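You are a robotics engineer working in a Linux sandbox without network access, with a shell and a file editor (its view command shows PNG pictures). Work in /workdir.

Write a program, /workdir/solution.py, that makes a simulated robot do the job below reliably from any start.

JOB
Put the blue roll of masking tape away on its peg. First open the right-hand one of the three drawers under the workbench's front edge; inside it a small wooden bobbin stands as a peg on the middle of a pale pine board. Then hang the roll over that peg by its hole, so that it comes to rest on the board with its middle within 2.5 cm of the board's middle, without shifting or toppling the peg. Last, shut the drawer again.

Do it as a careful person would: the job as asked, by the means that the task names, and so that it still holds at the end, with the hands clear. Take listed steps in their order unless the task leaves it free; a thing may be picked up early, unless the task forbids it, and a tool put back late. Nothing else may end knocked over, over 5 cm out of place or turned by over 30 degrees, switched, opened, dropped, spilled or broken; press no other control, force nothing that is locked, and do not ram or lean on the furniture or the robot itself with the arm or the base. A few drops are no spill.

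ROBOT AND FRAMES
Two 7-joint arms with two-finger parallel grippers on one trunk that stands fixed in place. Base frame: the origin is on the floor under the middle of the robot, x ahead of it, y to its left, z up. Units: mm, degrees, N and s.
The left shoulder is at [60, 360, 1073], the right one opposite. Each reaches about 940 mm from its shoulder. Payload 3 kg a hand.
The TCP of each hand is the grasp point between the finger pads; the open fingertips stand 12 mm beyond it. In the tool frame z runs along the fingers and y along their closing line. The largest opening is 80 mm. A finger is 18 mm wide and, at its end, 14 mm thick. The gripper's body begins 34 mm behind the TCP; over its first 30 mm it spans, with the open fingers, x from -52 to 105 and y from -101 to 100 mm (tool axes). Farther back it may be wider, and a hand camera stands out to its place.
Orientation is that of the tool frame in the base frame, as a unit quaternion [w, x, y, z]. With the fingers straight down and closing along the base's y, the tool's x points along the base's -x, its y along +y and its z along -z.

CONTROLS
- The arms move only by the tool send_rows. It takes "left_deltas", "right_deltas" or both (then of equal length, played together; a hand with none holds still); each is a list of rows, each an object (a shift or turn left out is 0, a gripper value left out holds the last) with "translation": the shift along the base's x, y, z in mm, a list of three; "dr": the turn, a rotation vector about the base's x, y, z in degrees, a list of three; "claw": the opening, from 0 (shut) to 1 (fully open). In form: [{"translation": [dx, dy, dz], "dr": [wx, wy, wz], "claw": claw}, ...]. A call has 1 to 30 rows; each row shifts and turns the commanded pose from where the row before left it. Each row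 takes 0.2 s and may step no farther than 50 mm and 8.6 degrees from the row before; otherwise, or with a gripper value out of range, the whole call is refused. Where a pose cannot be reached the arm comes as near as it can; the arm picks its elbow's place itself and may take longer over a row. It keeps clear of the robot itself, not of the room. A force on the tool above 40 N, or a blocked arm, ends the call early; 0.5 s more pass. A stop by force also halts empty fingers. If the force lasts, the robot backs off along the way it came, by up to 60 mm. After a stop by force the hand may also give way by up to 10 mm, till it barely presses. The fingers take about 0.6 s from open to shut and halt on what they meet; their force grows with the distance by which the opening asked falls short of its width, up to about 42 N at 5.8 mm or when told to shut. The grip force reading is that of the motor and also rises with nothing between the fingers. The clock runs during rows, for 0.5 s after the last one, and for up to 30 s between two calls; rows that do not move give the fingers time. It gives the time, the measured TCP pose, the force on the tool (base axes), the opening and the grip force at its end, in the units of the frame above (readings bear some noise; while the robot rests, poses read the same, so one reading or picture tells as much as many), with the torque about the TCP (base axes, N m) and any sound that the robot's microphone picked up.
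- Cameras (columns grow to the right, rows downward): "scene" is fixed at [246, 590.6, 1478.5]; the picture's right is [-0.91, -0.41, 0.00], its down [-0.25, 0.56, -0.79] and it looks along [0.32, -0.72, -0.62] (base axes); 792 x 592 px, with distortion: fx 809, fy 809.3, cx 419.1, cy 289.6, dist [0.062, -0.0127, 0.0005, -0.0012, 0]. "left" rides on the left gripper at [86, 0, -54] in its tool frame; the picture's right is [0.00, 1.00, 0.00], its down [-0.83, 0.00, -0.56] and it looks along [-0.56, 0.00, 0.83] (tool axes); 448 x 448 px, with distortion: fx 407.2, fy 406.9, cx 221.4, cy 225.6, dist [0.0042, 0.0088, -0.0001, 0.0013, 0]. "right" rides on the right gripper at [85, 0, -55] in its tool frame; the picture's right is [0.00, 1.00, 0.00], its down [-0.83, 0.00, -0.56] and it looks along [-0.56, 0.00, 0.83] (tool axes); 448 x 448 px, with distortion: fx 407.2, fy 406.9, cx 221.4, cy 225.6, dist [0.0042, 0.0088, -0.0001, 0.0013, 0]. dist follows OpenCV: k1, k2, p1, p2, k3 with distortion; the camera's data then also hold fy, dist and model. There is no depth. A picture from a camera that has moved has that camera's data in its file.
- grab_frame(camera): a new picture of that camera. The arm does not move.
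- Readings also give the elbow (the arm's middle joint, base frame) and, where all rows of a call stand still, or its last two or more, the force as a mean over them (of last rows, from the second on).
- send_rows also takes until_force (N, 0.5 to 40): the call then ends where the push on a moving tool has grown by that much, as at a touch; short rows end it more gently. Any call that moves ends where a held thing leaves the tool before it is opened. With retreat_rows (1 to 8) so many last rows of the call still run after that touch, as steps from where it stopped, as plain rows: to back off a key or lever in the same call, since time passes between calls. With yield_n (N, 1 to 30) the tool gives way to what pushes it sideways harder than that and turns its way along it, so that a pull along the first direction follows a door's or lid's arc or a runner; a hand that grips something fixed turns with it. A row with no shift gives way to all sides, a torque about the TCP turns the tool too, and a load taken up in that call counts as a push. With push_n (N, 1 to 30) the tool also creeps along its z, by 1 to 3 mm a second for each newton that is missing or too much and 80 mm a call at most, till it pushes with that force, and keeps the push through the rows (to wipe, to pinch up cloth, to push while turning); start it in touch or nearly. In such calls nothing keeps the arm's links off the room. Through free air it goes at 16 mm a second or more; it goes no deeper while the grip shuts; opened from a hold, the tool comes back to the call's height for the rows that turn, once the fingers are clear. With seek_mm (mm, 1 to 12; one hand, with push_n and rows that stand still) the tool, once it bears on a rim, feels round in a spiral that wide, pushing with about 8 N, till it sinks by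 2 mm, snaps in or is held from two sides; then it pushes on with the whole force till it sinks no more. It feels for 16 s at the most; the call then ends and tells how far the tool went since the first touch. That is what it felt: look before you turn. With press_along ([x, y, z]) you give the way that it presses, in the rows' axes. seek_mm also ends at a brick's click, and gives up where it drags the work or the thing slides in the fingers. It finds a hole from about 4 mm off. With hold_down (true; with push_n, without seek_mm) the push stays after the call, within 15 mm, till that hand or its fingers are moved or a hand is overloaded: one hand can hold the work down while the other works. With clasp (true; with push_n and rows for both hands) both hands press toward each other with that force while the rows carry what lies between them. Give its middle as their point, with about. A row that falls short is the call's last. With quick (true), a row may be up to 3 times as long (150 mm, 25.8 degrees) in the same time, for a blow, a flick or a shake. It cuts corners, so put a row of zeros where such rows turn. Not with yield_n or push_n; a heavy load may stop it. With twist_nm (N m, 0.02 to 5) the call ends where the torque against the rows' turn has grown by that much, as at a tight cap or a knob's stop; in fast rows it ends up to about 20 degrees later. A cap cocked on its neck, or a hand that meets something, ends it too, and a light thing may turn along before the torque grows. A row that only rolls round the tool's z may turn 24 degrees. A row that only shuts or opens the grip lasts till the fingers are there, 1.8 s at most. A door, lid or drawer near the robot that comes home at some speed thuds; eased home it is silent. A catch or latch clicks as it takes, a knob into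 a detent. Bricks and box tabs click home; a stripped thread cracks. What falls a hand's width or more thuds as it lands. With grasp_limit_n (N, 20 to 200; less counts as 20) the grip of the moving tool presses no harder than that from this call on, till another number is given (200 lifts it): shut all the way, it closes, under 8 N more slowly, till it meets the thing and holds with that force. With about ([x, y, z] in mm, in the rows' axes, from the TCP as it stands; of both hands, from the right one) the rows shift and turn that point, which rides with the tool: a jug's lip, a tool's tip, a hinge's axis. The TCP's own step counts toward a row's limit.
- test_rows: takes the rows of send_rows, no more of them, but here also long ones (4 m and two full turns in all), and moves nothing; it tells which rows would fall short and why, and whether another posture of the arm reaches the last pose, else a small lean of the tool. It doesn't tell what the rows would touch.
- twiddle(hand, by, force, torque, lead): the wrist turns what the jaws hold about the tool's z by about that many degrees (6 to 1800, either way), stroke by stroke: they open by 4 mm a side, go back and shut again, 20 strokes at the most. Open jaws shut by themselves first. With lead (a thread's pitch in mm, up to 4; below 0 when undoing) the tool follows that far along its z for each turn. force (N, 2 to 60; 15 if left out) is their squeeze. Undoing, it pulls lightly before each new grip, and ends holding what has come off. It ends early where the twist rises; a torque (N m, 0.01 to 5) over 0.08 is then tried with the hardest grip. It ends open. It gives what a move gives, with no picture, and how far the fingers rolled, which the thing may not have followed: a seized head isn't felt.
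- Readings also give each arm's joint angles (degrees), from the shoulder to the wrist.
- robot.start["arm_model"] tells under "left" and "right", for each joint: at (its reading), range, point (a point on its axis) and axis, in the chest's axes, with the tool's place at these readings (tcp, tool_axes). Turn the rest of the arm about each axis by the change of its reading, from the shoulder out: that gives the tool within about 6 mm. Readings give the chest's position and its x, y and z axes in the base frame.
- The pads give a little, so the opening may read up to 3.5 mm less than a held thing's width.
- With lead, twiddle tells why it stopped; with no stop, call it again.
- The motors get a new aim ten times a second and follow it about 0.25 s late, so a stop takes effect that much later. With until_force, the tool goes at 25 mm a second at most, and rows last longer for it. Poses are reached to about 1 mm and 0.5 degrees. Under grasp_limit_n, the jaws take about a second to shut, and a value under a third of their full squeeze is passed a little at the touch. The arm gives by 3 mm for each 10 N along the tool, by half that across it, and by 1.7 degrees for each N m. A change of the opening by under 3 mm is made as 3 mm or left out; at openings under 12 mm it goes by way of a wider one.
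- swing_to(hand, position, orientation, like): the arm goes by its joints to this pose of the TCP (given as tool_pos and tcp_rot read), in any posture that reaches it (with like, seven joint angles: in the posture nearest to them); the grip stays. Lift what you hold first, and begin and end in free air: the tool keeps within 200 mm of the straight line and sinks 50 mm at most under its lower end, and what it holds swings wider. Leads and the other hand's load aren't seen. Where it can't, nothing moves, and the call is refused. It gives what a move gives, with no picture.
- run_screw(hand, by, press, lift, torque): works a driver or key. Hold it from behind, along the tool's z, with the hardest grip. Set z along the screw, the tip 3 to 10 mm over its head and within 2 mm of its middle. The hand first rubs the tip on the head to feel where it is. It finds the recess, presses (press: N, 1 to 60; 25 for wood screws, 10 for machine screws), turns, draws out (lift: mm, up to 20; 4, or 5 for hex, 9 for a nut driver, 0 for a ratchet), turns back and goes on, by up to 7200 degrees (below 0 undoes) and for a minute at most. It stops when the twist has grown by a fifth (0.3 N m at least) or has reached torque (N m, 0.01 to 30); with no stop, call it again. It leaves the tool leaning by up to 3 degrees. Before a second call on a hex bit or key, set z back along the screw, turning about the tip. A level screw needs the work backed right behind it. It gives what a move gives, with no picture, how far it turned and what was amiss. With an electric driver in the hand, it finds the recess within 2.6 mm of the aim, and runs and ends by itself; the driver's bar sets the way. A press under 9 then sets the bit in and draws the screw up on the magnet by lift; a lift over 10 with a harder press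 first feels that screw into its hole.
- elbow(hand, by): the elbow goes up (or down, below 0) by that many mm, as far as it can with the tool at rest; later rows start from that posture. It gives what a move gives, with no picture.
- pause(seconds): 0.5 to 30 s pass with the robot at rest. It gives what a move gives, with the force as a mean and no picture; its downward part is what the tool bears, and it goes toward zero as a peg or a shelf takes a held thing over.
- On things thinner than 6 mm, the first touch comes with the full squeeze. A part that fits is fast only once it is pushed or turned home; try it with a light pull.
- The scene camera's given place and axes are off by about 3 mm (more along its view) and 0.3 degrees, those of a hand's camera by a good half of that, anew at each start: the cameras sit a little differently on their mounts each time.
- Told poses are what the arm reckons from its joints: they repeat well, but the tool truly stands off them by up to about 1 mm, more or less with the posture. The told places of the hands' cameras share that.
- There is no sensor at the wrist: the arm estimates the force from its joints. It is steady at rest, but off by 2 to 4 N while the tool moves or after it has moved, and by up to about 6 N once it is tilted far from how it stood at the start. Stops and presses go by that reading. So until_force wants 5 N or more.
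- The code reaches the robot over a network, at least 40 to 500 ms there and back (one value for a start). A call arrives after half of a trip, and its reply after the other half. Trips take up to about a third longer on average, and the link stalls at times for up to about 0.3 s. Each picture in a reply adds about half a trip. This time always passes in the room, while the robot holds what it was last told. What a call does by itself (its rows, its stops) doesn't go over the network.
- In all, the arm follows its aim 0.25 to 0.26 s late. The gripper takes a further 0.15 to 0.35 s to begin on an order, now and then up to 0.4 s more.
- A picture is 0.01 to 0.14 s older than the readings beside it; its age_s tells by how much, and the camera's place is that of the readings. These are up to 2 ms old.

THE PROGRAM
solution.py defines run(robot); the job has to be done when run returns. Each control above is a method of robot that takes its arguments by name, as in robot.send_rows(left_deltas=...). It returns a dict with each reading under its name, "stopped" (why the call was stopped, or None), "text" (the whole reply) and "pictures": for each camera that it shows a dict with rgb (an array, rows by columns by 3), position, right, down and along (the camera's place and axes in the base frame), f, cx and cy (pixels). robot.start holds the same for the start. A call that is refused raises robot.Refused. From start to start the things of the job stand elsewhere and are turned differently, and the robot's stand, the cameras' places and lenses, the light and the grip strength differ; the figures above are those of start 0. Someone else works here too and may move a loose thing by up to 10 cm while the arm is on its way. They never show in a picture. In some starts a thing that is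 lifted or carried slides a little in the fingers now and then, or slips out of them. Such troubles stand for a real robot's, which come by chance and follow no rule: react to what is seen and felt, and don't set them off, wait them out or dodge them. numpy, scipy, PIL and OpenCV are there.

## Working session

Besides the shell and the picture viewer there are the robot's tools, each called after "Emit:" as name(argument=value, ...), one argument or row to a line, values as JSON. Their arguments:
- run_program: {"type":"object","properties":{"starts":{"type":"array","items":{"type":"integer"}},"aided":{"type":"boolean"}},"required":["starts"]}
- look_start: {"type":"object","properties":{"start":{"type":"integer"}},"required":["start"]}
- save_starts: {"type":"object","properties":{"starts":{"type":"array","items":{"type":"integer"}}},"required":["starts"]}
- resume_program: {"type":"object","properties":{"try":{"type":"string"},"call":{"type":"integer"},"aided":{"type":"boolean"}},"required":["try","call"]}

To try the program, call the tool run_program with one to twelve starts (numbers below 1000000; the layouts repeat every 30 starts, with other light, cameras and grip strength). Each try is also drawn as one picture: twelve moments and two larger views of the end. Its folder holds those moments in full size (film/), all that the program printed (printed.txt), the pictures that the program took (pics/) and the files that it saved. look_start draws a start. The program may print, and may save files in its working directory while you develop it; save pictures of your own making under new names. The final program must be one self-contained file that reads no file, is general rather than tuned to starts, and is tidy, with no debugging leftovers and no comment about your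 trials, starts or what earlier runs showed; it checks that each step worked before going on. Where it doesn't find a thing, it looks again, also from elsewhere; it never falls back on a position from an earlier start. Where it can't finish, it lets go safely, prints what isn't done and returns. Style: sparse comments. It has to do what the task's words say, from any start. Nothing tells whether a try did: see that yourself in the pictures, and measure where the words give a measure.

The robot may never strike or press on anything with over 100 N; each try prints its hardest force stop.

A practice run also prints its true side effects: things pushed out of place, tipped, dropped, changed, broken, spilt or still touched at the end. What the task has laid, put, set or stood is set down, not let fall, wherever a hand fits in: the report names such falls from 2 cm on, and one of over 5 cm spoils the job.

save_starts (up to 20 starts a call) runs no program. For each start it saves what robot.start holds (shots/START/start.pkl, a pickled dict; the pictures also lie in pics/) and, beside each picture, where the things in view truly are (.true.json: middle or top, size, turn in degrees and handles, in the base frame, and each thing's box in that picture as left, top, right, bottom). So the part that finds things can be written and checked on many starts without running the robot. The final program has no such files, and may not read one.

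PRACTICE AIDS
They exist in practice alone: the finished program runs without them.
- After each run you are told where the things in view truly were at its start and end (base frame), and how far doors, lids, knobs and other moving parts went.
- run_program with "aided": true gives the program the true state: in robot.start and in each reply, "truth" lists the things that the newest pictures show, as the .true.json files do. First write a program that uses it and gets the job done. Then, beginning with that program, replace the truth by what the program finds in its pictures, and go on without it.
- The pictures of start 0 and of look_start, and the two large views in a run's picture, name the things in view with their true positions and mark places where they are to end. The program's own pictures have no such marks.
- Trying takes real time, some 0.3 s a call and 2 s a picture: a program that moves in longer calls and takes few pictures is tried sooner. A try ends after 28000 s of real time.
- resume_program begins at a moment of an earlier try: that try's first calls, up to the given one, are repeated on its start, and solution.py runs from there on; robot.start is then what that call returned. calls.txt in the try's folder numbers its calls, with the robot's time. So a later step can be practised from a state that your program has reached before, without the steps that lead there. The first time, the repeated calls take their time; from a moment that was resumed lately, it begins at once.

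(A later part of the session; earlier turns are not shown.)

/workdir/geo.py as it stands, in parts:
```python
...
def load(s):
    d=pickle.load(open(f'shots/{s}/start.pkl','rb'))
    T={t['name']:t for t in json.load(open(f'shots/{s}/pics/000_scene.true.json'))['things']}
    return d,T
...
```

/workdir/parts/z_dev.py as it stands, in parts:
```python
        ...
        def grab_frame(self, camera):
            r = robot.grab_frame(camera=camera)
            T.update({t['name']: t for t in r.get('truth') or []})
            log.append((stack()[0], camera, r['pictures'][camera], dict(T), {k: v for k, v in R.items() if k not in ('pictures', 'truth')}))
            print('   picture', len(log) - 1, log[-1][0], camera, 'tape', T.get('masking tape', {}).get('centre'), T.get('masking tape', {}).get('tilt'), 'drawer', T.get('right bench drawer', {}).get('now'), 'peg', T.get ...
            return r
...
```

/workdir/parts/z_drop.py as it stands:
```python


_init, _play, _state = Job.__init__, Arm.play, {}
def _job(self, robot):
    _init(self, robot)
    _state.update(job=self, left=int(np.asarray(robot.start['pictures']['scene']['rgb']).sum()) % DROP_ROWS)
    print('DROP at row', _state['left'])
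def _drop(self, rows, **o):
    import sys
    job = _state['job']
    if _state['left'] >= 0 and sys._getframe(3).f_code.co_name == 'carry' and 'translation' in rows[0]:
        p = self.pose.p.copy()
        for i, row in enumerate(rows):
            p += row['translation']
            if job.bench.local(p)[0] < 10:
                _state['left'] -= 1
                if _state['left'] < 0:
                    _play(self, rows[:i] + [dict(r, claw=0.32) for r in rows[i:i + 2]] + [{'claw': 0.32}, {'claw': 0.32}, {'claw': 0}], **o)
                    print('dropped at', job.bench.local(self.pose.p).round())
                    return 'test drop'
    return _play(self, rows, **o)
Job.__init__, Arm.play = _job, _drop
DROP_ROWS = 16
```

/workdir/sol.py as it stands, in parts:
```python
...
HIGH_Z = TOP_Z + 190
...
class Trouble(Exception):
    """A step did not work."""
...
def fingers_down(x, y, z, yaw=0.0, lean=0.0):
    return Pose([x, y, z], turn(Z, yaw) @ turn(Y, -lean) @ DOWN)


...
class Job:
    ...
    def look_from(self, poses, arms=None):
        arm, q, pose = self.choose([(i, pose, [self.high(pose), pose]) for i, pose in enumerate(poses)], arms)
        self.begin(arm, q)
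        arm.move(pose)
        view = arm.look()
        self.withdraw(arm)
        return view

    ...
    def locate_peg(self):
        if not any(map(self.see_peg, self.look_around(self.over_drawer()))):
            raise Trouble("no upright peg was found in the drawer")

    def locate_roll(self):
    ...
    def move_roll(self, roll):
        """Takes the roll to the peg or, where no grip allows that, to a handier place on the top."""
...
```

Emit:
run_program(
  starts=[27,6,10,11,15,20,21,28,0,1,2,5],
  aided=true,
)

```text
start 27: the program ran to its end; ended at 251 s after 152 calls; force stops 0; side effects: none; picture: runs/010_start27/film.png
truly, at the start (base frame, mm): right bench drawer middle [827.0, 59.0, 707.0], slid to 0.0 (shut 0.0, open 359.0); masking tape middle [774.0, 50.0, 867.0], turned -121.0 degrees
truly, at the end (base frame, mm): right bench drawer middle [827.0, 59.0, 707.0], slid to -0.0 (shut 0.0, open 359.0); masking tape middle [936.0, -48.0, 708.0], turned -55.0 degrees; pine shelf blank middle [940.0, -56.0, 683.0], turned -2.0 degrees; beech bobbin middle [940.0, -56.0, 714.0], turned -92.0 degrees
truly, parts that move: right bench drawer slides from 0 (shut) to 359 (open) mm: 0 at the start, 0 to 358.4 on the way, -0 at the end; second screw thread slides from 0 (shut) to 12 (open) mm: 0 at the start, 0 to 0 on the way, 0 at the end; second brass screw turns from 0 (shut) to 2160 (open) degrees: 0 at the start, 0 to 0 on the way, 0 at the end; brass screw turns from 0 (shut) to 2160 (open) degrees: 0 at the start, 0 to 0 on the way, 0 at the end; screw thread slides from 0 (shut) to 12 (open) mm: 0 at the start, 0 to 0 on the way, 0 at the end; walnut peg slides from 0 (shut) to 22 (open) mm: 0 at the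 start, 0 to 0 on the way, 0 at the end
DROP at row 7
dropped at [-99.  50. 147.]
Looking for the roll again: the right arm did not get through (test drop).
Looking for the roll again: the roll is not in the fingers.
The roll hangs on its peg and the drawer is shut.

start 6: the program ran to its end; ended at 212 s after 117 calls; force stops 0; side effects: masking tape tipped; masking tape was dropped, not set down; masking tape was let fall 10 cm into its place; picture: runs/010_start6/film.png
truly, at the start (base frame, mm): right bench drawer middle [776.0, 108.0, 722.0], slid to 0.0 (shut 0.0, open 359.0); masking tape middle [686.0, 342.0, 882.0], turned -26.0 degrees
truly, at the end (base frame, mm): right bench drawer middle [418.0, 73.0, 722.0], slid to 358.8 (shut 0.0, open 359.0); masking tape middle [511.0, 123.0, 777.0], turned -104.0 degrees; pine shelf blank middle [542.0, -25.0, 698.0], turned 6.0 degrees; beech bobbin middle [542.0, -25.0, 729.0], turned -84.0 degrees; cork block middle [452.0, 117.0, 703.0], turned -86.0 degrees; cork block middle [519.0, 124.0, 703.0], turned -88.0 degrees; cork block middle [440.0, 237.0, 703.0], turned -86.0 degrees
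truly, parts that move: right bench drawer slides from 0 (shut) to 359 (open) mm: 0 at the start, 0 to 358.8 on the way, 358.8 at the end; second screw thread slides from 0 (shut) to 12 (open) mm: 0 at the start, 0 to 0 on the way, 0 at the end; second brass screw turns from 0 (shut) to 2160 (open) degrees: 0 at the start, 0 to 0 on the way, 0 at the end; walnut peg slides from 0 (shut) to 22 (open) mm: 0 at the start, 0 to 0 on the way, 0 at the end; brass screw turns from 0 (shut) to 2160 (open) degrees: 0 at the start, 0 to 0 on the way, 0 at the end; second wire nail slides from 0 (shut) to 22 (open) mm: 0 at the start, 0 to 0 on the way, 0 at the end; middle bench drawer slides from 0 (shut) to 359 (open) mm: 0 at the start, 0 to 0 on the way, 0 at the end; screw thread slides from 0 (shut) to 12 (open) mm: 0 at the start, 0 to 0 on the way, 0 at the end
DROP at row 3
dropped at [-49.  94. 179.]
Looking for the roll again: the left arm did not get through (test drop).
Looking for the roll again: no arm reaches there.
Looking for the roll again: no arm reaches there.
Looking for the roll again: no arm reaches there.
Looking for the roll again: no arm reaches there.
Looking for the roll again: no arm reaches there.
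Looking for the roll again: no arm reaches there.
Looking for the roll again: no arm reaches there.
Looking for the roll again: no arm reaches there.
Looking for the roll again: no arm reaches there.
Looking for the roll again: no arm reaches there.
Looking for the roll again: no arm reaches there.
Stopped: no arm reaches there. Not done: hang the roll on the peg, shut the drawer.

start 10: the program ran to its end; ended at 239 s after 129 calls; force stops 0; side effects: none; picture: runs/010_start10/film.png
truly, at the start (base frame, mm): right bench drawer middle [825.0, 35.0, 712.0], slid to 0.0 (shut 0.0, open 359.0); masking tape middle [753.0, 116.0, 872.0], turned -16.0 degrees; walnut peg middle [944.0, 346.0, 911.0], slid to 0.0 (shut 0.0, open 22.0); brass screw middle [985.0, 222.0, 915.0], turned to 0.0 degrees (shut 0.0, open 2160.0)
truly, at the end (base frame, mm): right bench drawer middle [825.0, 35.0, 712.0], slid to 0.0 (shut 0.0, open 359.0); masking tape middle [925.0, -69.0, 713.0], turned 7.0 degrees; pine shelf blank middle [927.0, -78.0, 688.0], turned -2.0 degrees; beech bobbin middle [927.0, -78.0, 719.0], turned -92.0 degrees
truly, parts that move: right bench drawer slides from 0 (shut) to 359 (open) mm: 0 at the start, 0 to 358.4 on the way, 0 at the end; walnut peg slides from 0 (shut) to 22 (open) mm: 0 at the start, 0 to 0 on the way, 0 at the end; brass screw turns from 0 (shut) to 2160 (open) degrees: 0 at the start, 0 to 0 on the way, 0 at the end; second screw thread slides from 0 (shut) to 12 (open) mm: 0 at the start, 0 to 0 on the way, 0 at the end; second brass screw turns from 0 (shut) to 2160 (open) degrees: 0 at the start, 0 to 0 on the way, 0 at the end; screw thread slides from 0 (shut) to 12 (open) mm: 0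 at the start, 0 to 0 on the way, 0 at the end; middle bench drawer slides from 0 (shut) to 359 (open) mm: 0 at the start, 0 to 0 on the way, 0 at the end
DROP at row 15
dropped at [-80.  20.  47.]
Looking for the roll again: the left arm did not get through (test drop).
The roll hangs on its peg and the drawer is shut.

start 11: the program ran to its end; ended at 262 s after 126 calls; force stops 0; side effects: none; picture: runs/010_start11/film.png
truly, at the start (base frame, mm): right bench drawer middle [871.0, 22.0, 716.0], slid to 0.0 (shut 0.0, open 359.0); masking tape middle [755.0, 74.0, 876.0], turned 63.0 degrees
truly, at the end (base frame, mm): right bench drawer middle [871.0, 22.0, 716.0], slid to 0.0 (shut 0.0, open 359.0); masking tape middle [976.0, -79.0, 717.0], turned 79.0 degrees; pine shelf blank middle [982.0, -88.0, 692.0], turned 0.0 degrees; beech bobbin middle [982.0, -88.0, 722.0], turned -90.0 degrees
truly, parts that move: right bench drawer slides from 0 (shut) to 359 (open) mm: 0 at the start, 0 to 357.5 on the way, 0 at the end; second brass screw turns from 0 (shut) to 2160 (open) degrees: 0 at the start, 0 to 0 on the way, 0 at the end; brass screw turns from 0 (shut) to 2160 (open) degrees: 0 at the start, 0 to 0 on the way, 0 at the end; walnut peg slides from 0 (shut) to 22 (open) mm: 0 at the start, 0 to 0 on the way, 0 at the end; second screw thread slides from 0 (shut) to 12 (open) mm: 0 at the start, 0 to 0 on the way, 0 at the end; screw thread slides from 0 (shut) to 12 (open) mm: 0 at the start, 0 to 0 on the way, 0 at the end
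DROP at row 8
dropped at [-94.  49. 129.]
Looking for the roll again: the left arm did not get through (test drop).
The roll hangs on its peg and the drawer is shut.

start 15: the program ran to its end; ended at 301 s after 156 calls; force stops 1, the hardest at 40 N; side effects: none; picture: runs/010_start15/film.png
truly, at the start (base frame, mm): right bench drawer middle [854.0, 66.0, 722.0], slid to 0.0 (shut 0.0, open 359.0); masking tape middle [696.0, 240.0, 882.0], turned -154.0 degrees
truly, at the end (base frame, mm): right bench drawer middle [854.0, 66.0, 722.0], slid to 0.0 (shut 0.0, open 359.0); pine shelf blank middle [931.0, -45.0, 698.0], turned -1.0 degrees; beech bobbin middle [931.0, -45.0, 728.0], turned -91.0 degrees
truly, parts that move: right bench drawer slides from 0 (shut) to 359 (open) mm: 0 at the start, 0 to 358.8 on the way, 0 at the end; second screw thread slides from 0 (shut) to 12 (open) mm: 0 at the start, 0 to 0 on the way, 0 at the end; middle bench drawer slides from 0 (shut) to 359 (open) mm: 0 at the start, 0 to 0 on the way, 0 at the end; walnut peg slides from 0 (shut) to 22 (open) mm: 0 at the start, 0 to 0 on the way, 0 at the end
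DROP at row 2
dropped at [-21. 139. 176.]
Looking for the roll again: the left arm did not get through (test drop).
Looking for the roll again: the right arm did not get through (stopped in row 2 (right hand): the held thing left the tool; the commanded pose is now the measured one).
The roll hangs on its peg and the drawer is shut.

start 20: the program ran to its end; ended at 179 s after 104 calls; force stops 0; side effects: masking tape tipped; masking tape was dropped, not set down; masking tape was let fall 8 cm into its place; picture: runs/010_start20/film.png
truly, at the start (base frame, mm): right bench drawer middle [840.0, 0.0, 703.0], slid to 0.0 (shut 0.0, open 359.0); masking tape middle [694.0, 236.0, 863.0], turned 21.0 degrees; walnut peg middle [937.0, 319.0, 901.0], slid to 0.0 (shut 0.0, open 22.0)
truly, at the end (base frame, mm): right bench drawer middle [481.0, -15.0, 703.0], slid to 358.8 (shut 0.0, open 359.0); masking tape middle [597.0, 88.0, 753.0], turned -76.0 degrees; pine shelf blank middle [563.0, -121.0, 679.0], turned 2.0 degrees; beech bobbin middle [563.0, -121.0, 709.0], turned -88.0 degrees; cork block middle [482.0, 25.0, 684.0], turned -89.0 degrees; cork block middle [549.0, 29.0, 684.0], turned -91.0 degrees; cork block middle [477.0, 146.0, 684.0], turned -90.0 degrees
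truly, parts that move: right bench drawer slides from 0 (shut) to 359 (open) mm: 0 at the start, 0 to 358.8 on the way, 358.8 at the end; walnut peg slides from 0 (shut) to 22 (open) mm: 0 at the start, 0 to 0 on the way, 0 at the end; second screw thread slides from 0 (shut) to 12 (open) mm: 0 at the start, 0 to 0 on the way, 0 at the end; second brass screw turns from 0 (shut) to 2160 (open) degrees: 0 at the start, 0 to 0 on the way, 0 at the end; second wire nail slides from 0 (shut) to 22 (open) mm: 0 at the start, 0 to 0 on the way, 0 at the end; middle bench drawer slides from 0 (shut) to 359 (open) mm: 0 at the start, 0 to 0 on the way, 0 at the end; screw thread slides from 0 (shut) to 12 (open) mm: 0 at the start, 0 to 0 on the way, 0 at the end
DROP at row 1
dropped at [-17. 143. 177.]
Looking for the roll again: the left arm did not get through (test drop).
Looking for the roll again: no arm reaches there.
Looking for the roll again: no arm reaches there.
Looking for the roll again: no arm reaches there.
Looking for the roll again: no arm reaches there.
Looking for the roll again: no arm reaches there.
Looking for the roll again: no arm reaches there.
Looking for the roll again: no arm reaches there.
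Looking for the roll again: no arm reaches there.
Looking for the roll again: no arm reaches there.
Looking for the roll again: no arm reaches there.
Looking for the roll again: no arm reaches there.
Stopped: no arm reaches there. Not done: hang the roll on the peg, shut the drawer.

start 21: the program ran to its end; ended at 192 s after 114 calls; force stops 0; side effects: masking tape tipped; masking tape was dropped, not set down; masking tape was let fall 10 cm into its place; picture: runs/010_start21/film.png
truly, at the start (base frame, mm): right bench drawer middle [817.0, -32.0, 703.0], slid to 0.0 (shut 0.0, open 359.0); masking tape middle [685.0, 22.0, 863.0], turned 37.0 degrees; walnut peg middle [956.0, 271.0, 902.0], slid to 0.0 (shut 0.0, open 22.0)
truly, at the end (base frame, mm): right bench drawer middle [460.0, 1.0, 703.0], slid to 358.8 (shut 0.0, open 359.0); masking tape middle [574.0, -16.0, 758.0], turned 86.0 degrees; pine shelf blank middle [583.0, -121.0, 679.0], turned -5.0 degrees; beech bobbin middle [583.0, -121.0, 710.0], turned -95.0 degrees; cork block middle [521.0, 36.0, 684.0], turned -97.0 degrees; cork block middle [589.0, 30.0, 684.0], turned -99.0 degrees; cork block middle [532.0, 156.0, 684.0], turned -97.0 degrees
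truly, parts that move: right bench drawer slides from 0 (shut) to 359 (open) mm: 0 at the start, 0 to 358.8 on the way, 358.8 at the end; walnut peg slides from 0 (shut) to 22 (open) mm: 0 at the start, 0 to 0 on the way, 0 at the end; second screw thread slides from 0 (shut) to 12 (open) mm: 0 at the start, 0 to 0 on the way, 0 at the end; second brass screw turns from 0 (shut) to 2160 (open) degrees: 0 at the start, 0 to 0 on the way, 0 at the end; brass screw turns from 0 (shut) to 2160 (open) degrees: 0 at the start, 0 to 0 on the way, 0 at the end; screw thread slides from 0 (shut) to 12 (open) mm: 0 at the start, 0 to 0 on the way, 0 at the end
DROP at row 3
dropped at [-59.  58. 180.]
Looking for the roll again: the left arm did not get through (test drop).
Looking for the roll again: no arm reaches there.
Looking for the roll again: no arm reaches there.
Looking for the roll again: no arm reaches there.
Looking for the roll again: no arm reaches there.
Looking for the roll again: no arm reaches there.
Looking for the roll again: no arm reaches there.
Looking for the roll again: no arm reaches there.
Looking for the roll again: no arm reaches there.
Looking for the roll again: no arm reaches there.
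Looking for the roll again: no arm reaches there.
Looking for the roll again: no arm reaches there.
Stopped: no arm reaches there. Not done: hang the roll on the peg, shut the drawer.

start 28: the program ran to its end; ended at 254 s after 125 calls; force stops 0; side effects: none; picture: runs/010_start28/film.png
truly, at the start (base frame, mm): right bench drawer middle [862.0, 45.0, 710.0], slid to 0.0 (shut 0.0, open 359.0); masking tape middle [780.0, 67.0, 870.0], turned -169.0 degrees
truly, at the end (base frame, mm): right bench drawer middle [862.0, 45.0, 710.0], slid to 0.0 (shut 0.0, open 359.0); masking tape middle [864.0, -56.0, 711.0], turned 172.0 degrees; pine shelf blank middle [863.0, -65.0, 686.0], turned 0.0 degrees; beech bobbin middle [864.0, -65.0, 716.0], turned -90.0 degrees
truly, parts that move: right bench drawer slides from 0 (shut) to 359 (open) mm: 0 at the start, 0 to 356.6 on the way, 0 at the end; second screw thread slides from 0 (shut) to 12 (open) mm: 0 at the start, 0 to 0 on the way, 0 at the end; second brass screw turns from 0 (shut) to 2160 (open) degrees: 0 at the start, 0 to 0 on the way, 0 at the end; brass screw turns from 0 (shut) to 2160 (open) degrees: 0 at the start, 0 to 0 on the way, 0 at the end; walnut peg slides from 0 (shut) to 22 (open) mm: 0 at the start, 0 to 0 on the way, 0 at the end; screw thread slides from 0 (shut) to 12 (open) mm: 0 at the start, 0 to 0 on the way, 0 at the end
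DROP at row 6
dropped at [-124.   58.  176.]
Looking for the roll again: the left arm did not get through (test drop).
The roll hangs on its peg and the drawer is shut.

start 0: the program ran to its end; ended at 189 s after 118 calls; force stops 0; side effects: masking tape was dropped, not set down; masking tape was let fall 9 cm into its place; picture: runs/010_start0/film.png
truly, at the start (base frame, mm): right bench drawer middle [752.0, -130.0, 711.0], slid to 0.0 (shut 0.0, open 359.0); masking tape middle [723.0, -2.0, 871.0], turned -172.0 degrees; walnut peg middle [843.0, 191.0, 909.0], slid to 0.0 (shut 0.0, open 22.0); brass screw middle [895.0, 71.0, 914.0], turned to 0.0 degrees (shut 0.0, open 2160.0); screw thread middle [895.0, 71.0, 906.0], slid to 0.0 (shut 0.0, open 12.0); oak frame rail middle [840.0, 246.0, 879.0], turned -87.0 degrees; second brass screw middle [899.0, 7.0, 914.0], turned to 0.0 degrees (shut 0.0, open 2160.0); brass hinge leaf middle [901.0, 39.0, 903.0], turned -87.0 degrees; second screw thread middle [899.0, 7.0, 906.0], slid to 0.0 (shut 0.0, open 12.0); hinge board middle [897.0, 39.0, 879.0], turned -87.0 degrees; oak stile middle [893.0, 194.0, 879.0], turned -87.0 degrees
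truly, at the end (base frame, mm): right bench drawer middle [399.0, -151.0, 711.0], slid to 353.2 (shut 0.0, open 359.0); masking tape middle [493.0, -137.0, 711.0], turned 168.0 degrees; pine shelf blank middle [465.0, -257.0, 687.0], turned 3.0 degrees; beech bobbin middle [465.0, -257.0, 718.0], turned -87.0 degrees; cork block middle [380.0, -112.0, 692.0], turned -88.0 degrees; cork block middle [447.0, -106.0, 692.0], turned -90.0 degrees; cork block middle [373.0, 9.0, 692.0], turned -88.0 degrees
truly, parts that move: right bench drawer slides from 0 (shut) to 359 (open) mm: 0 at the start, 0 to 353.2 on the way, 353.2 at the end; walnut peg slides from 0 (shut) to 22 (open) mm: 0 at the start, 0 to 0 on the way, 0 at the end; brass screw turns from 0 (shut) to 2160 (open) degrees: 0 at the start, 0 to 0 on the way, 0 at the end; screw thread slides from 0 (shut) to 12 (open) mm: 0 at the start, 0 to 0 on the way, 0 at the end; second brass screw turns from 0 (shut) to 2160 (open) degrees: 0 at the start, 0 to 0 on the way, 0 at the end; second screw thread slides from 0 (shut) to 12 (open) mm: 0 at the start, 0 to 0 on the way, 0 at the end
DROP at row 14
dropped at [-75.  50.  49.]
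Looking for the roll again: the left arm did not get through (test drop).
Looking for the roll again: no arm reaches there.
Looking for the roll again: no arm reaches there.
Looking for the roll again: no arm reaches there.
Looking for the roll again: no arm reaches there.
Looking for the roll again: no arm reaches there.
Looking for the roll again: no arm reaches there.
Looking for the roll again: no arm reaches there.
Looking for the roll again: no arm reaches there.
Looking for the roll again: no arm reaches there.
Looking for the roll again: no arm reaches there.
Looking for the roll again: no arm reaches there.
Stopped: no arm reaches there. Not done: hang the roll on the peg, shut the drawer.

start 1: the program ran to its end; ended at 332 s after 173 calls; force stops 0; side effects: none; picture: runs/010_start1/film.png
truly, at the start (base frame, mm): right bench drawer middle [780.0, 41.0, 722.0], slid to 0.0 (shut 0.0, open 359.0); masking tape middle [735.0, -73.0, 882.0], turned -99.0 degrees
truly, at the end (base frame, mm): right bench drawer middle [780.0, 41.0, 722.0], slid to -0.0 (shut 0.0, open 359.0); masking tape middle [816.0, -59.0, 723.0], turned -115.0 degrees; pine shelf blank middle [819.0, -68.0, 698.0], turned 1.0 degrees; beech bobbin middle [819.0, -68.0, 728.0], turned -89.0 degrees
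truly, parts that move: right bench drawer slides from 0 (shut) to 359 (open) mm: 0 at the start, 0 to 358.8 on the way, -0 at the end; second screw thread slides from 0 (shut) to 12 (open) mm: 0 at the start, 0 to 0 on the way, 0 at the end; second brass screw turns from 0 (shut) to 2160 (open) degrees: 0 at the start, 0 to 0 on the way, 0 at the end
DROP at row 13
Looking for the roll again: the roll is no longer where it was.
Looking for the roll again: the left arm did not get through (stopped in row 1 (left hand): the held thing left the tool; the commanded pose is now the measured one).
dropped at [-109.   60.   81.]
Looking for the roll again: the left arm did not get through (test drop).
The roll hangs on its peg and the drawer is shut.

start 2: the program ran to its end; ended at 240 s after 128 calls; force stops 0; side effects: none; picture: runs/010_start2/film.png
truly, at the start (base frame, mm): right bench drawer middle [878.0, 108.0, 707.0], slid to 0.0 (shut 0.0, open 359.0); masking tape middle [806.0, 72.0, 867.0], turned 141.0 degrees; walnut peg middle [982.0, 425.0, 905.0], slid to 0.0 (shut 0.0, open 22.0)
truly, at the end (base frame, mm): right bench drawer middle [878.0, 108.0, 707.0], slid to 0.0 (shut 0.0, open 359.0); masking tape middle [911.0, 7.0, 708.0], turned 128.0 degrees; pine shelf blank middle [910.0, -2.0, 683.0], turned 1.0 degrees; beech bobbin middle [910.0, -2.0, 714.0], turned -89.0 degrees
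truly, parts that move: right bench drawer slides from 0 (shut) to 359 (open) mm: 0 at the start, 0 to 358 on the way, 0 at the end; walnut peg slides from 0 (shut) to 22 (open) mm: 0 at the start, 0 to 0 on the way, 0 at the end; second screw thread slides from 0 (shut) to 12 (open) mm: 0 at the start, 0 to 0 on the way, 0 at the end
DROP at row 11
dropped at [-122.   57.   94.]
Looking for the roll again: the left arm did not get through (test drop).
The roll hangs on its peg and the drawer is shut.

start 5: the program ran to its end; ended at 194 s after 113 calls; force stops 0; side effects: masking tape tipped; masking tape was dropped, not set down; masking tape was let fall 20 cm into its place; picture: runs/010_start5/film.png
truly, at the start (base frame, mm): right bench drawer middle [838.0, -45.0, 721.0], slid to 0.0 (shut 0.0, open 359.0); masking tape middle [658.0, -205.0, 881.0], turned 158.0 degrees
truly, at the end (base frame, mm): 
truly, parts that move: right bench drawer slides from 0 (shut) to 359 (open) mm: 0 at the start, 0 to 358 on the way, 358 at the end; second screw thread slides from 0 (shut) to 12 (open) mm: 0 at the start, 0 to 0 on the way, 0 at the end
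DROP at row 4
dropped at [-61. -39. 176.]
Looking for the roll again: the left arm did not get through (test drop).
Looking for the roll again: no arm reaches there.
Looking for the roll again: no arm reaches there.
Looking for the roll again: no arm reaches there.
Looking for the roll again: no arm reaches there.
Looking for the roll again: no arm reaches there.
Looking for the roll again: no arm reaches there.
Looking for the roll again: no arm reaches there.
Looking for the roll again: no arm reaches there.
Looking for the roll again: no arm reaches there.
Looking for the roll again: no arm reaches there.
Looking for the roll again: no arm reaches there.
Stopped: no arm reaches there. Not done: hang the roll on the peg, shut the drawer.
```

```bash
cd /workdir && ls runs/010_start6/film | tail -4; for s in 6 20 21 5 0 15; do echo == $s; grep "find_roll \|picture" runs/010_start$s/moves.txt | awk '/check_hold/{f=1} f' | grep -v check_hold | head -8 | cut -c1-130; done; python - <<'E'
from PIL import Image
import glob
ims=[]
for s in (6,20,21,5,0):
    im=Image.open(f'/workdir/runs/010_start{s}/film.png').crop((52,600,1160,1000)); 
    a=im.crop((0,0,535,400)); b=im.crop((708,0,1108,400)); c=Image.new('RGB',(935,400)); c.paste(a,(0,0)); c.paste(b,(535,0)); ims.append(c.resize((748,320)))
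W=Image.new('RGB',(1496,960))
for i,im in enumerate(ims): W.paste(im,(748*(i%2),320*(i//2)))
W.save('/workdir/v/a.png')
E
```

```text
08_149s.png
09_171s.png
10_192s.png
11_212s.png
== 6
   picture 12 hang_roll left tape [511.0, 123.0, 777.0] 90 drawer 358.8 peg [542.0, -25.0, 729.0]
   find_roll None (0.5 s)
   picture 13 locate_roll scene tape [511.0, 123.0, 777.0] 90 drawer 358.8 peg [542.0, -25.0, 729.0]
   find_roll [547.4  55.9 693.8] yaw -4.4 tilt 75.4 (0.7 s)
   picture 14 hang_roll left tape [511.0, 123.0, 777.0] 90 drawer 358.8 peg [542.0, -25.0, 729.0]
   find_roll None (0.4 s)
   picture 15 locate_roll scene tape [511.0, 123.0, 777.0] 90 drawer 358.8 peg [542.0, -25.0, 729.0]
   find_roll [547.6  55.6 693.5] yaw -4.5 tilt 75.3 (0.7 s)
== 20
   picture 12 hang_roll left tape [597.0, 88.0, 753.0] 78 drawer 358.8 peg [563.0, -121.0, 709.0]
   find_roll [619.9 116.5 718.9] yaw 6.8 tilt 24.6 (0.5 s)
   picture 13 hang_roll left tape [597.0, 88.0, 753.0] 78 drawer 358.8 peg [563.0, -121.0, 709.0]
   find_roll [617.1 114.3 722.7] yaw 8.4 tilt 31.4 (0.5 s)
   picture 14 hang_roll left tape [597.0, 88.0, 753.0] 78 drawer 358.8 peg [563.0, -121.0, 709.0]
   find_roll [634.5 127.4 704.7] yaw 10.0 tilt 30.5 (0.5 s)
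   picture 15 hang_roll left tape [597.0, 88.0, 753.0] 78 drawer 358.8 peg [563.0, -121.0, 709.0]
   find_roll [617.6 114.4 722.1] yaw 10.4 tilt 35.5 (0.5 s)
== 21
   picture 12 hang_roll left tape [574.0, -16.0, 758.0] 90 drawer 358.8 peg [583.0, -121.0, 710.0]
   find_roll [662.4   4.4 704.7] yaw -12.0 tilt 62.7 (0.5 s)
   picture 13 hang_roll left tape [574.0, -16.0, 758.0] 90 drawer 358.8 peg [583.0, -121.0, 710.0]
   find_roll [659.9   3.8 707.4] yaw -11.5 tilt 61.6 (0.4 s)
   picture 14 hang_roll left tape [574.0, -16.0, 758.0] 90 drawer 358.8 peg [583.0, -121.0, 710.0]
   find_roll [669.4   6.3 698.3] yaw -12.2 tilt 62.7 (0.6 s)
   picture 15 hang_roll left tape [574.0, -16.0, 758.0] 90 drawer 358.8 peg [583.0, -121.0, 710.0]
   find_roll [658.6   1.3 707.6] yaw -13.9 tilt 62.2 (0.5 s)
== 5
   picture 12 hang_roll left tape [659.0, -204.0, 900.0] 0 drawer 358.0 peg [457.0, -116.0, 728.0]
   find_roll [617.5  45.8 696.4] yaw -5.8 tilt 0.0 (0.5 s)
   picture 13 hang_roll left tape [659.0, -204.0, 900.0] 0 drawer 358.0 peg [457.0, -116.0, 728.0]
   find_roll [616.   45.1 696.4] yaw -5.8 tilt 0.0 (0.5 s)
   picture 14 hang_roll left tape [659.0, -204.0, 900.0] 0 drawer 358.0 peg [457.0, -116.0, 728.0]
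   find_roll [620.3  46.2 696.4] yaw -5.8 tilt 0.0 (0.6 s)
   picture 15 hang_roll left tape [659.0, -204.0, 900.0] 0 drawer 358.0 peg [457.0, -116.0, 728.0]
   find_roll [618.2  45.7 696.4] yaw -5.8 tilt 0.0 (0.6 s)
== 0
   picture 16 hang_roll left tape [493.0, -137.0, 711.0] 27 drawer 353.2 peg [465.0, -257.0, 718.0]
   find_roll [ 488.4 -135.   711. ] yaw 0.4 tilt 26.0 (0.6 s)
   picture 17 hang_roll left tape [493.0, -137.0, 711.0] 27 drawer 353.2 peg [465.0, -257.0, 718.0]
   find_roll [ 488.2 -135.2  711.1] yaw 0.2 tilt 26.4 (0.5 s)
   picture 18 hang_roll left tape [493.0, -137.0, 711.0] 27 drawer 353.2 peg [465.0, -257.0, 718.0]
   find_roll [ 488.5 -135.   710.7] yaw 0.1 tilt 26.6 (0.7 s)
   picture 19 hang_roll left tape [493.0, -137.0, 711.0] 27 drawer 353.2 peg [465.0, -257.0, 718.0]
   find_roll [ 488.5 -135.4  710.9] yaw 0.3 tilt 26.1 (0.5 s)
== 15
   picture 12 hang_roll left tape [644.0, 173.0, 882.0] 0 drawer 358.8 peg [572.0, -41.0, 728.0]
   find_roll None (0.0 s)
   picture 13 locate_roll scene tape [644.0, 173.0, 882.0] 0 drawer 358.8 peg [572.0, -41.0, 728.0]
   find_roll [655.1 160.2 880.8] yaw -0.6 tilt 0.0 (0.9 s)
   picture 14 move_roll right tape [644.0, 173.0, 882.0] 0 drawer 358.8 peg [572.0, -41.0, 728.0]
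   picture 15 pick right tape [644.0, 173.0, 882.0] 0 drawer 358.8 peg [572.0, -41.0, 728.0]
   find_roll [644.3 170.2 880.8] yaw -0.6 tilt 0.0 (0.6 s)
   picture 16 pick right tape [644.0, 173.0, 882.0] 0 drawer 358.8 peg [572.0, -41.0, 728.0]
```

View /workdir/v/a.png

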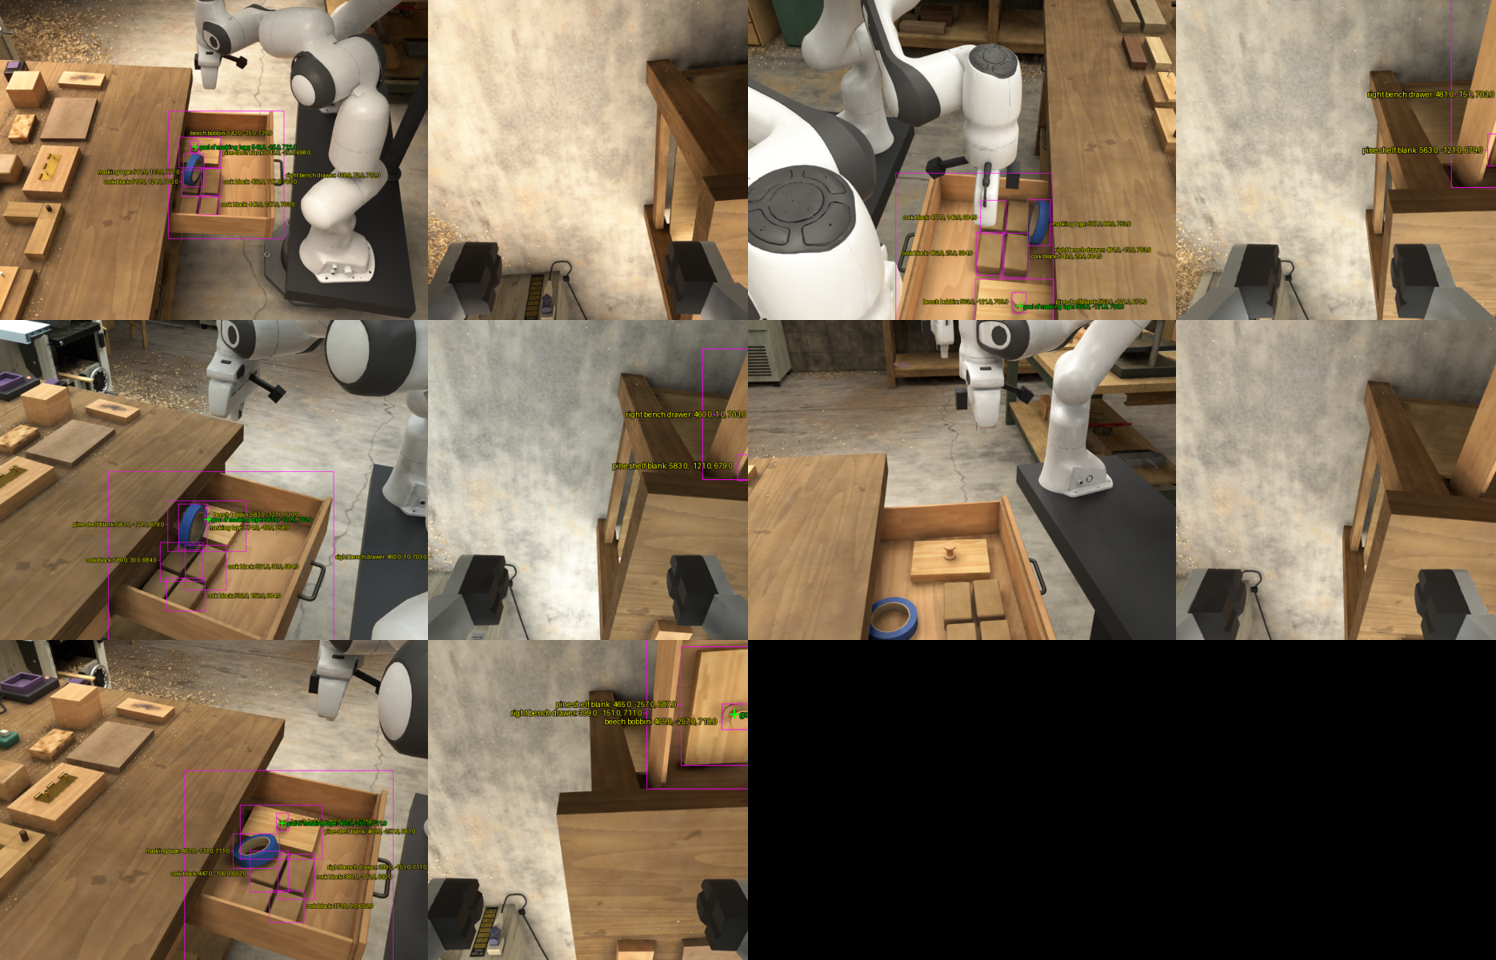

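```bash
cd /workdir && cat > parts/z_collect.py <<'E'

DROP_ROWS = 5
def _collect(self):
    self.locate_peg()
    for _ in range(5):
        try: self.move_roll(self.locate_roll())
        except Trouble as t: print(t)
        r = [t for t in self.robot.grab_frame(camera='scene').get('truth') or [] if t['name'] == 'masking tape']
        if _state['left'] < 0 or r and r[0]['centre'][2] < 820: break
    def collect():
        self.robot.grab_frame(camera='scene')
        for x, y, z, yaw, lean in ((-205, 0, HIGH_Z, 0, 0), (-170, -40, 190, 25, 8), (-170, 110, 190, -25, 8)):
            try: self.look_from([self.bench @ fingers_down(x, y, z, yaw + d, lean) for d in (0, -15, 15)])
            except Trouble as t: print(t)
    collect()
    raise Trouble('collected')
Job.hang_roll = _collect
E
cat sol.py parts/z_drop.py parts/z_collect.py parts/z_dev.py > solution.py; python - <<'E'
import pickle
l=pickle.load(open('/workdir/runs/010_start20/log.pkl','rb'))
print(l[13][3]['masking tape']); print(l[13][3].get('cork block'))
E
grep -m1 -B6 -A3 "passed its limit" runs/010_start15/moves.txt | sed 's/stops so far.*//; s/the commanded pose.*//' | cut -c1-230
```

```text
{'name': 'masking tape', 'centre': [597.0, 88.0, 753.0], 'size': [112.0, 112.0, 25.0], 'yaw': -76.0, 'tilt': 78, 'foot_top_z': [673.0, 833.0]}
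{'name': 'cork block', 'centre': [545.0, 149.0, 684.0], 'size': [110.0, 60.0, 35.0], 'yaw': -89.0, 'tilt': 0, 'foot_top_z': [666.0, 701.0]}
262.5 right jaws<slide_by_handle [ 439.7   68.4 1058.2] F [ 1.9 -0.6  1.1] w 40.0 q [ 53.  -2.   4. 132. -79.  45.  26.] 
264.1 right slide_by_handle<slide_to [439.1  68.5 938.7] F [ 0.1 -0.8  1.4] w 40.0 q [ 58.  12.  -2. 132. -92.  44.  45.] 
271.0 right slide_by_handle<slide_to [439.6  68.5 791.3] F [ 1.1 -0.8  3.6] w 40.0 q [  58.   33.   -1.  125. -105.   46.   63.] 
274.9 right slide_by_handle<slide_to [464.3  68.3 729.6] F [-0.2  0.3  2.2] w 40.0 q [  58.   43.   -3.  117. -109.   45.   68.] 
276.3 right jaws<slide_by_handle [464.2  68.5 729.8] F [-0.1  0.4  2.2] w 18.0 q [  58.   43.   -3.  117. -109.   45.   68.] 
277.8 right jaws<slide_by_handle [465.1  68.4 730.9] F [ 1.  -0.1  4.2] w 13.3 q [  58.   43.   -3.  117. -109.   45.   68.] 
279.1 right jaws<slide_by_handle [466.1  68.8 732.1] F [-0.7  1.4  0.1] w 9.7 q [  58.   43.   -3.  117. -109.   45.   68.] stopped in row 1 (right hand): the force on the tool passed its limit at 40 N (the readings are from after
281.1 right drag<slide_by_handle [513.9  67.7 732.3] F [-15.5  -4.5   4.9] w 9.7 q [  54.   46.   -4.  111. -111.   41.   65.]  
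283.4 right drag<slide_by_handle [576.   67.1 732.2] F [-15.8  -6.    5.7] w 9.7 q [  50.   50.   -6.  103. -113.   39.   63.]  
285.4 right drag<slide_by_handle [630.9  66.4 731.1] F [-18.3  -2.5   1.9] w 10.1 q [  55.   60.  -10.   95. -122.   58.   74.]  
```

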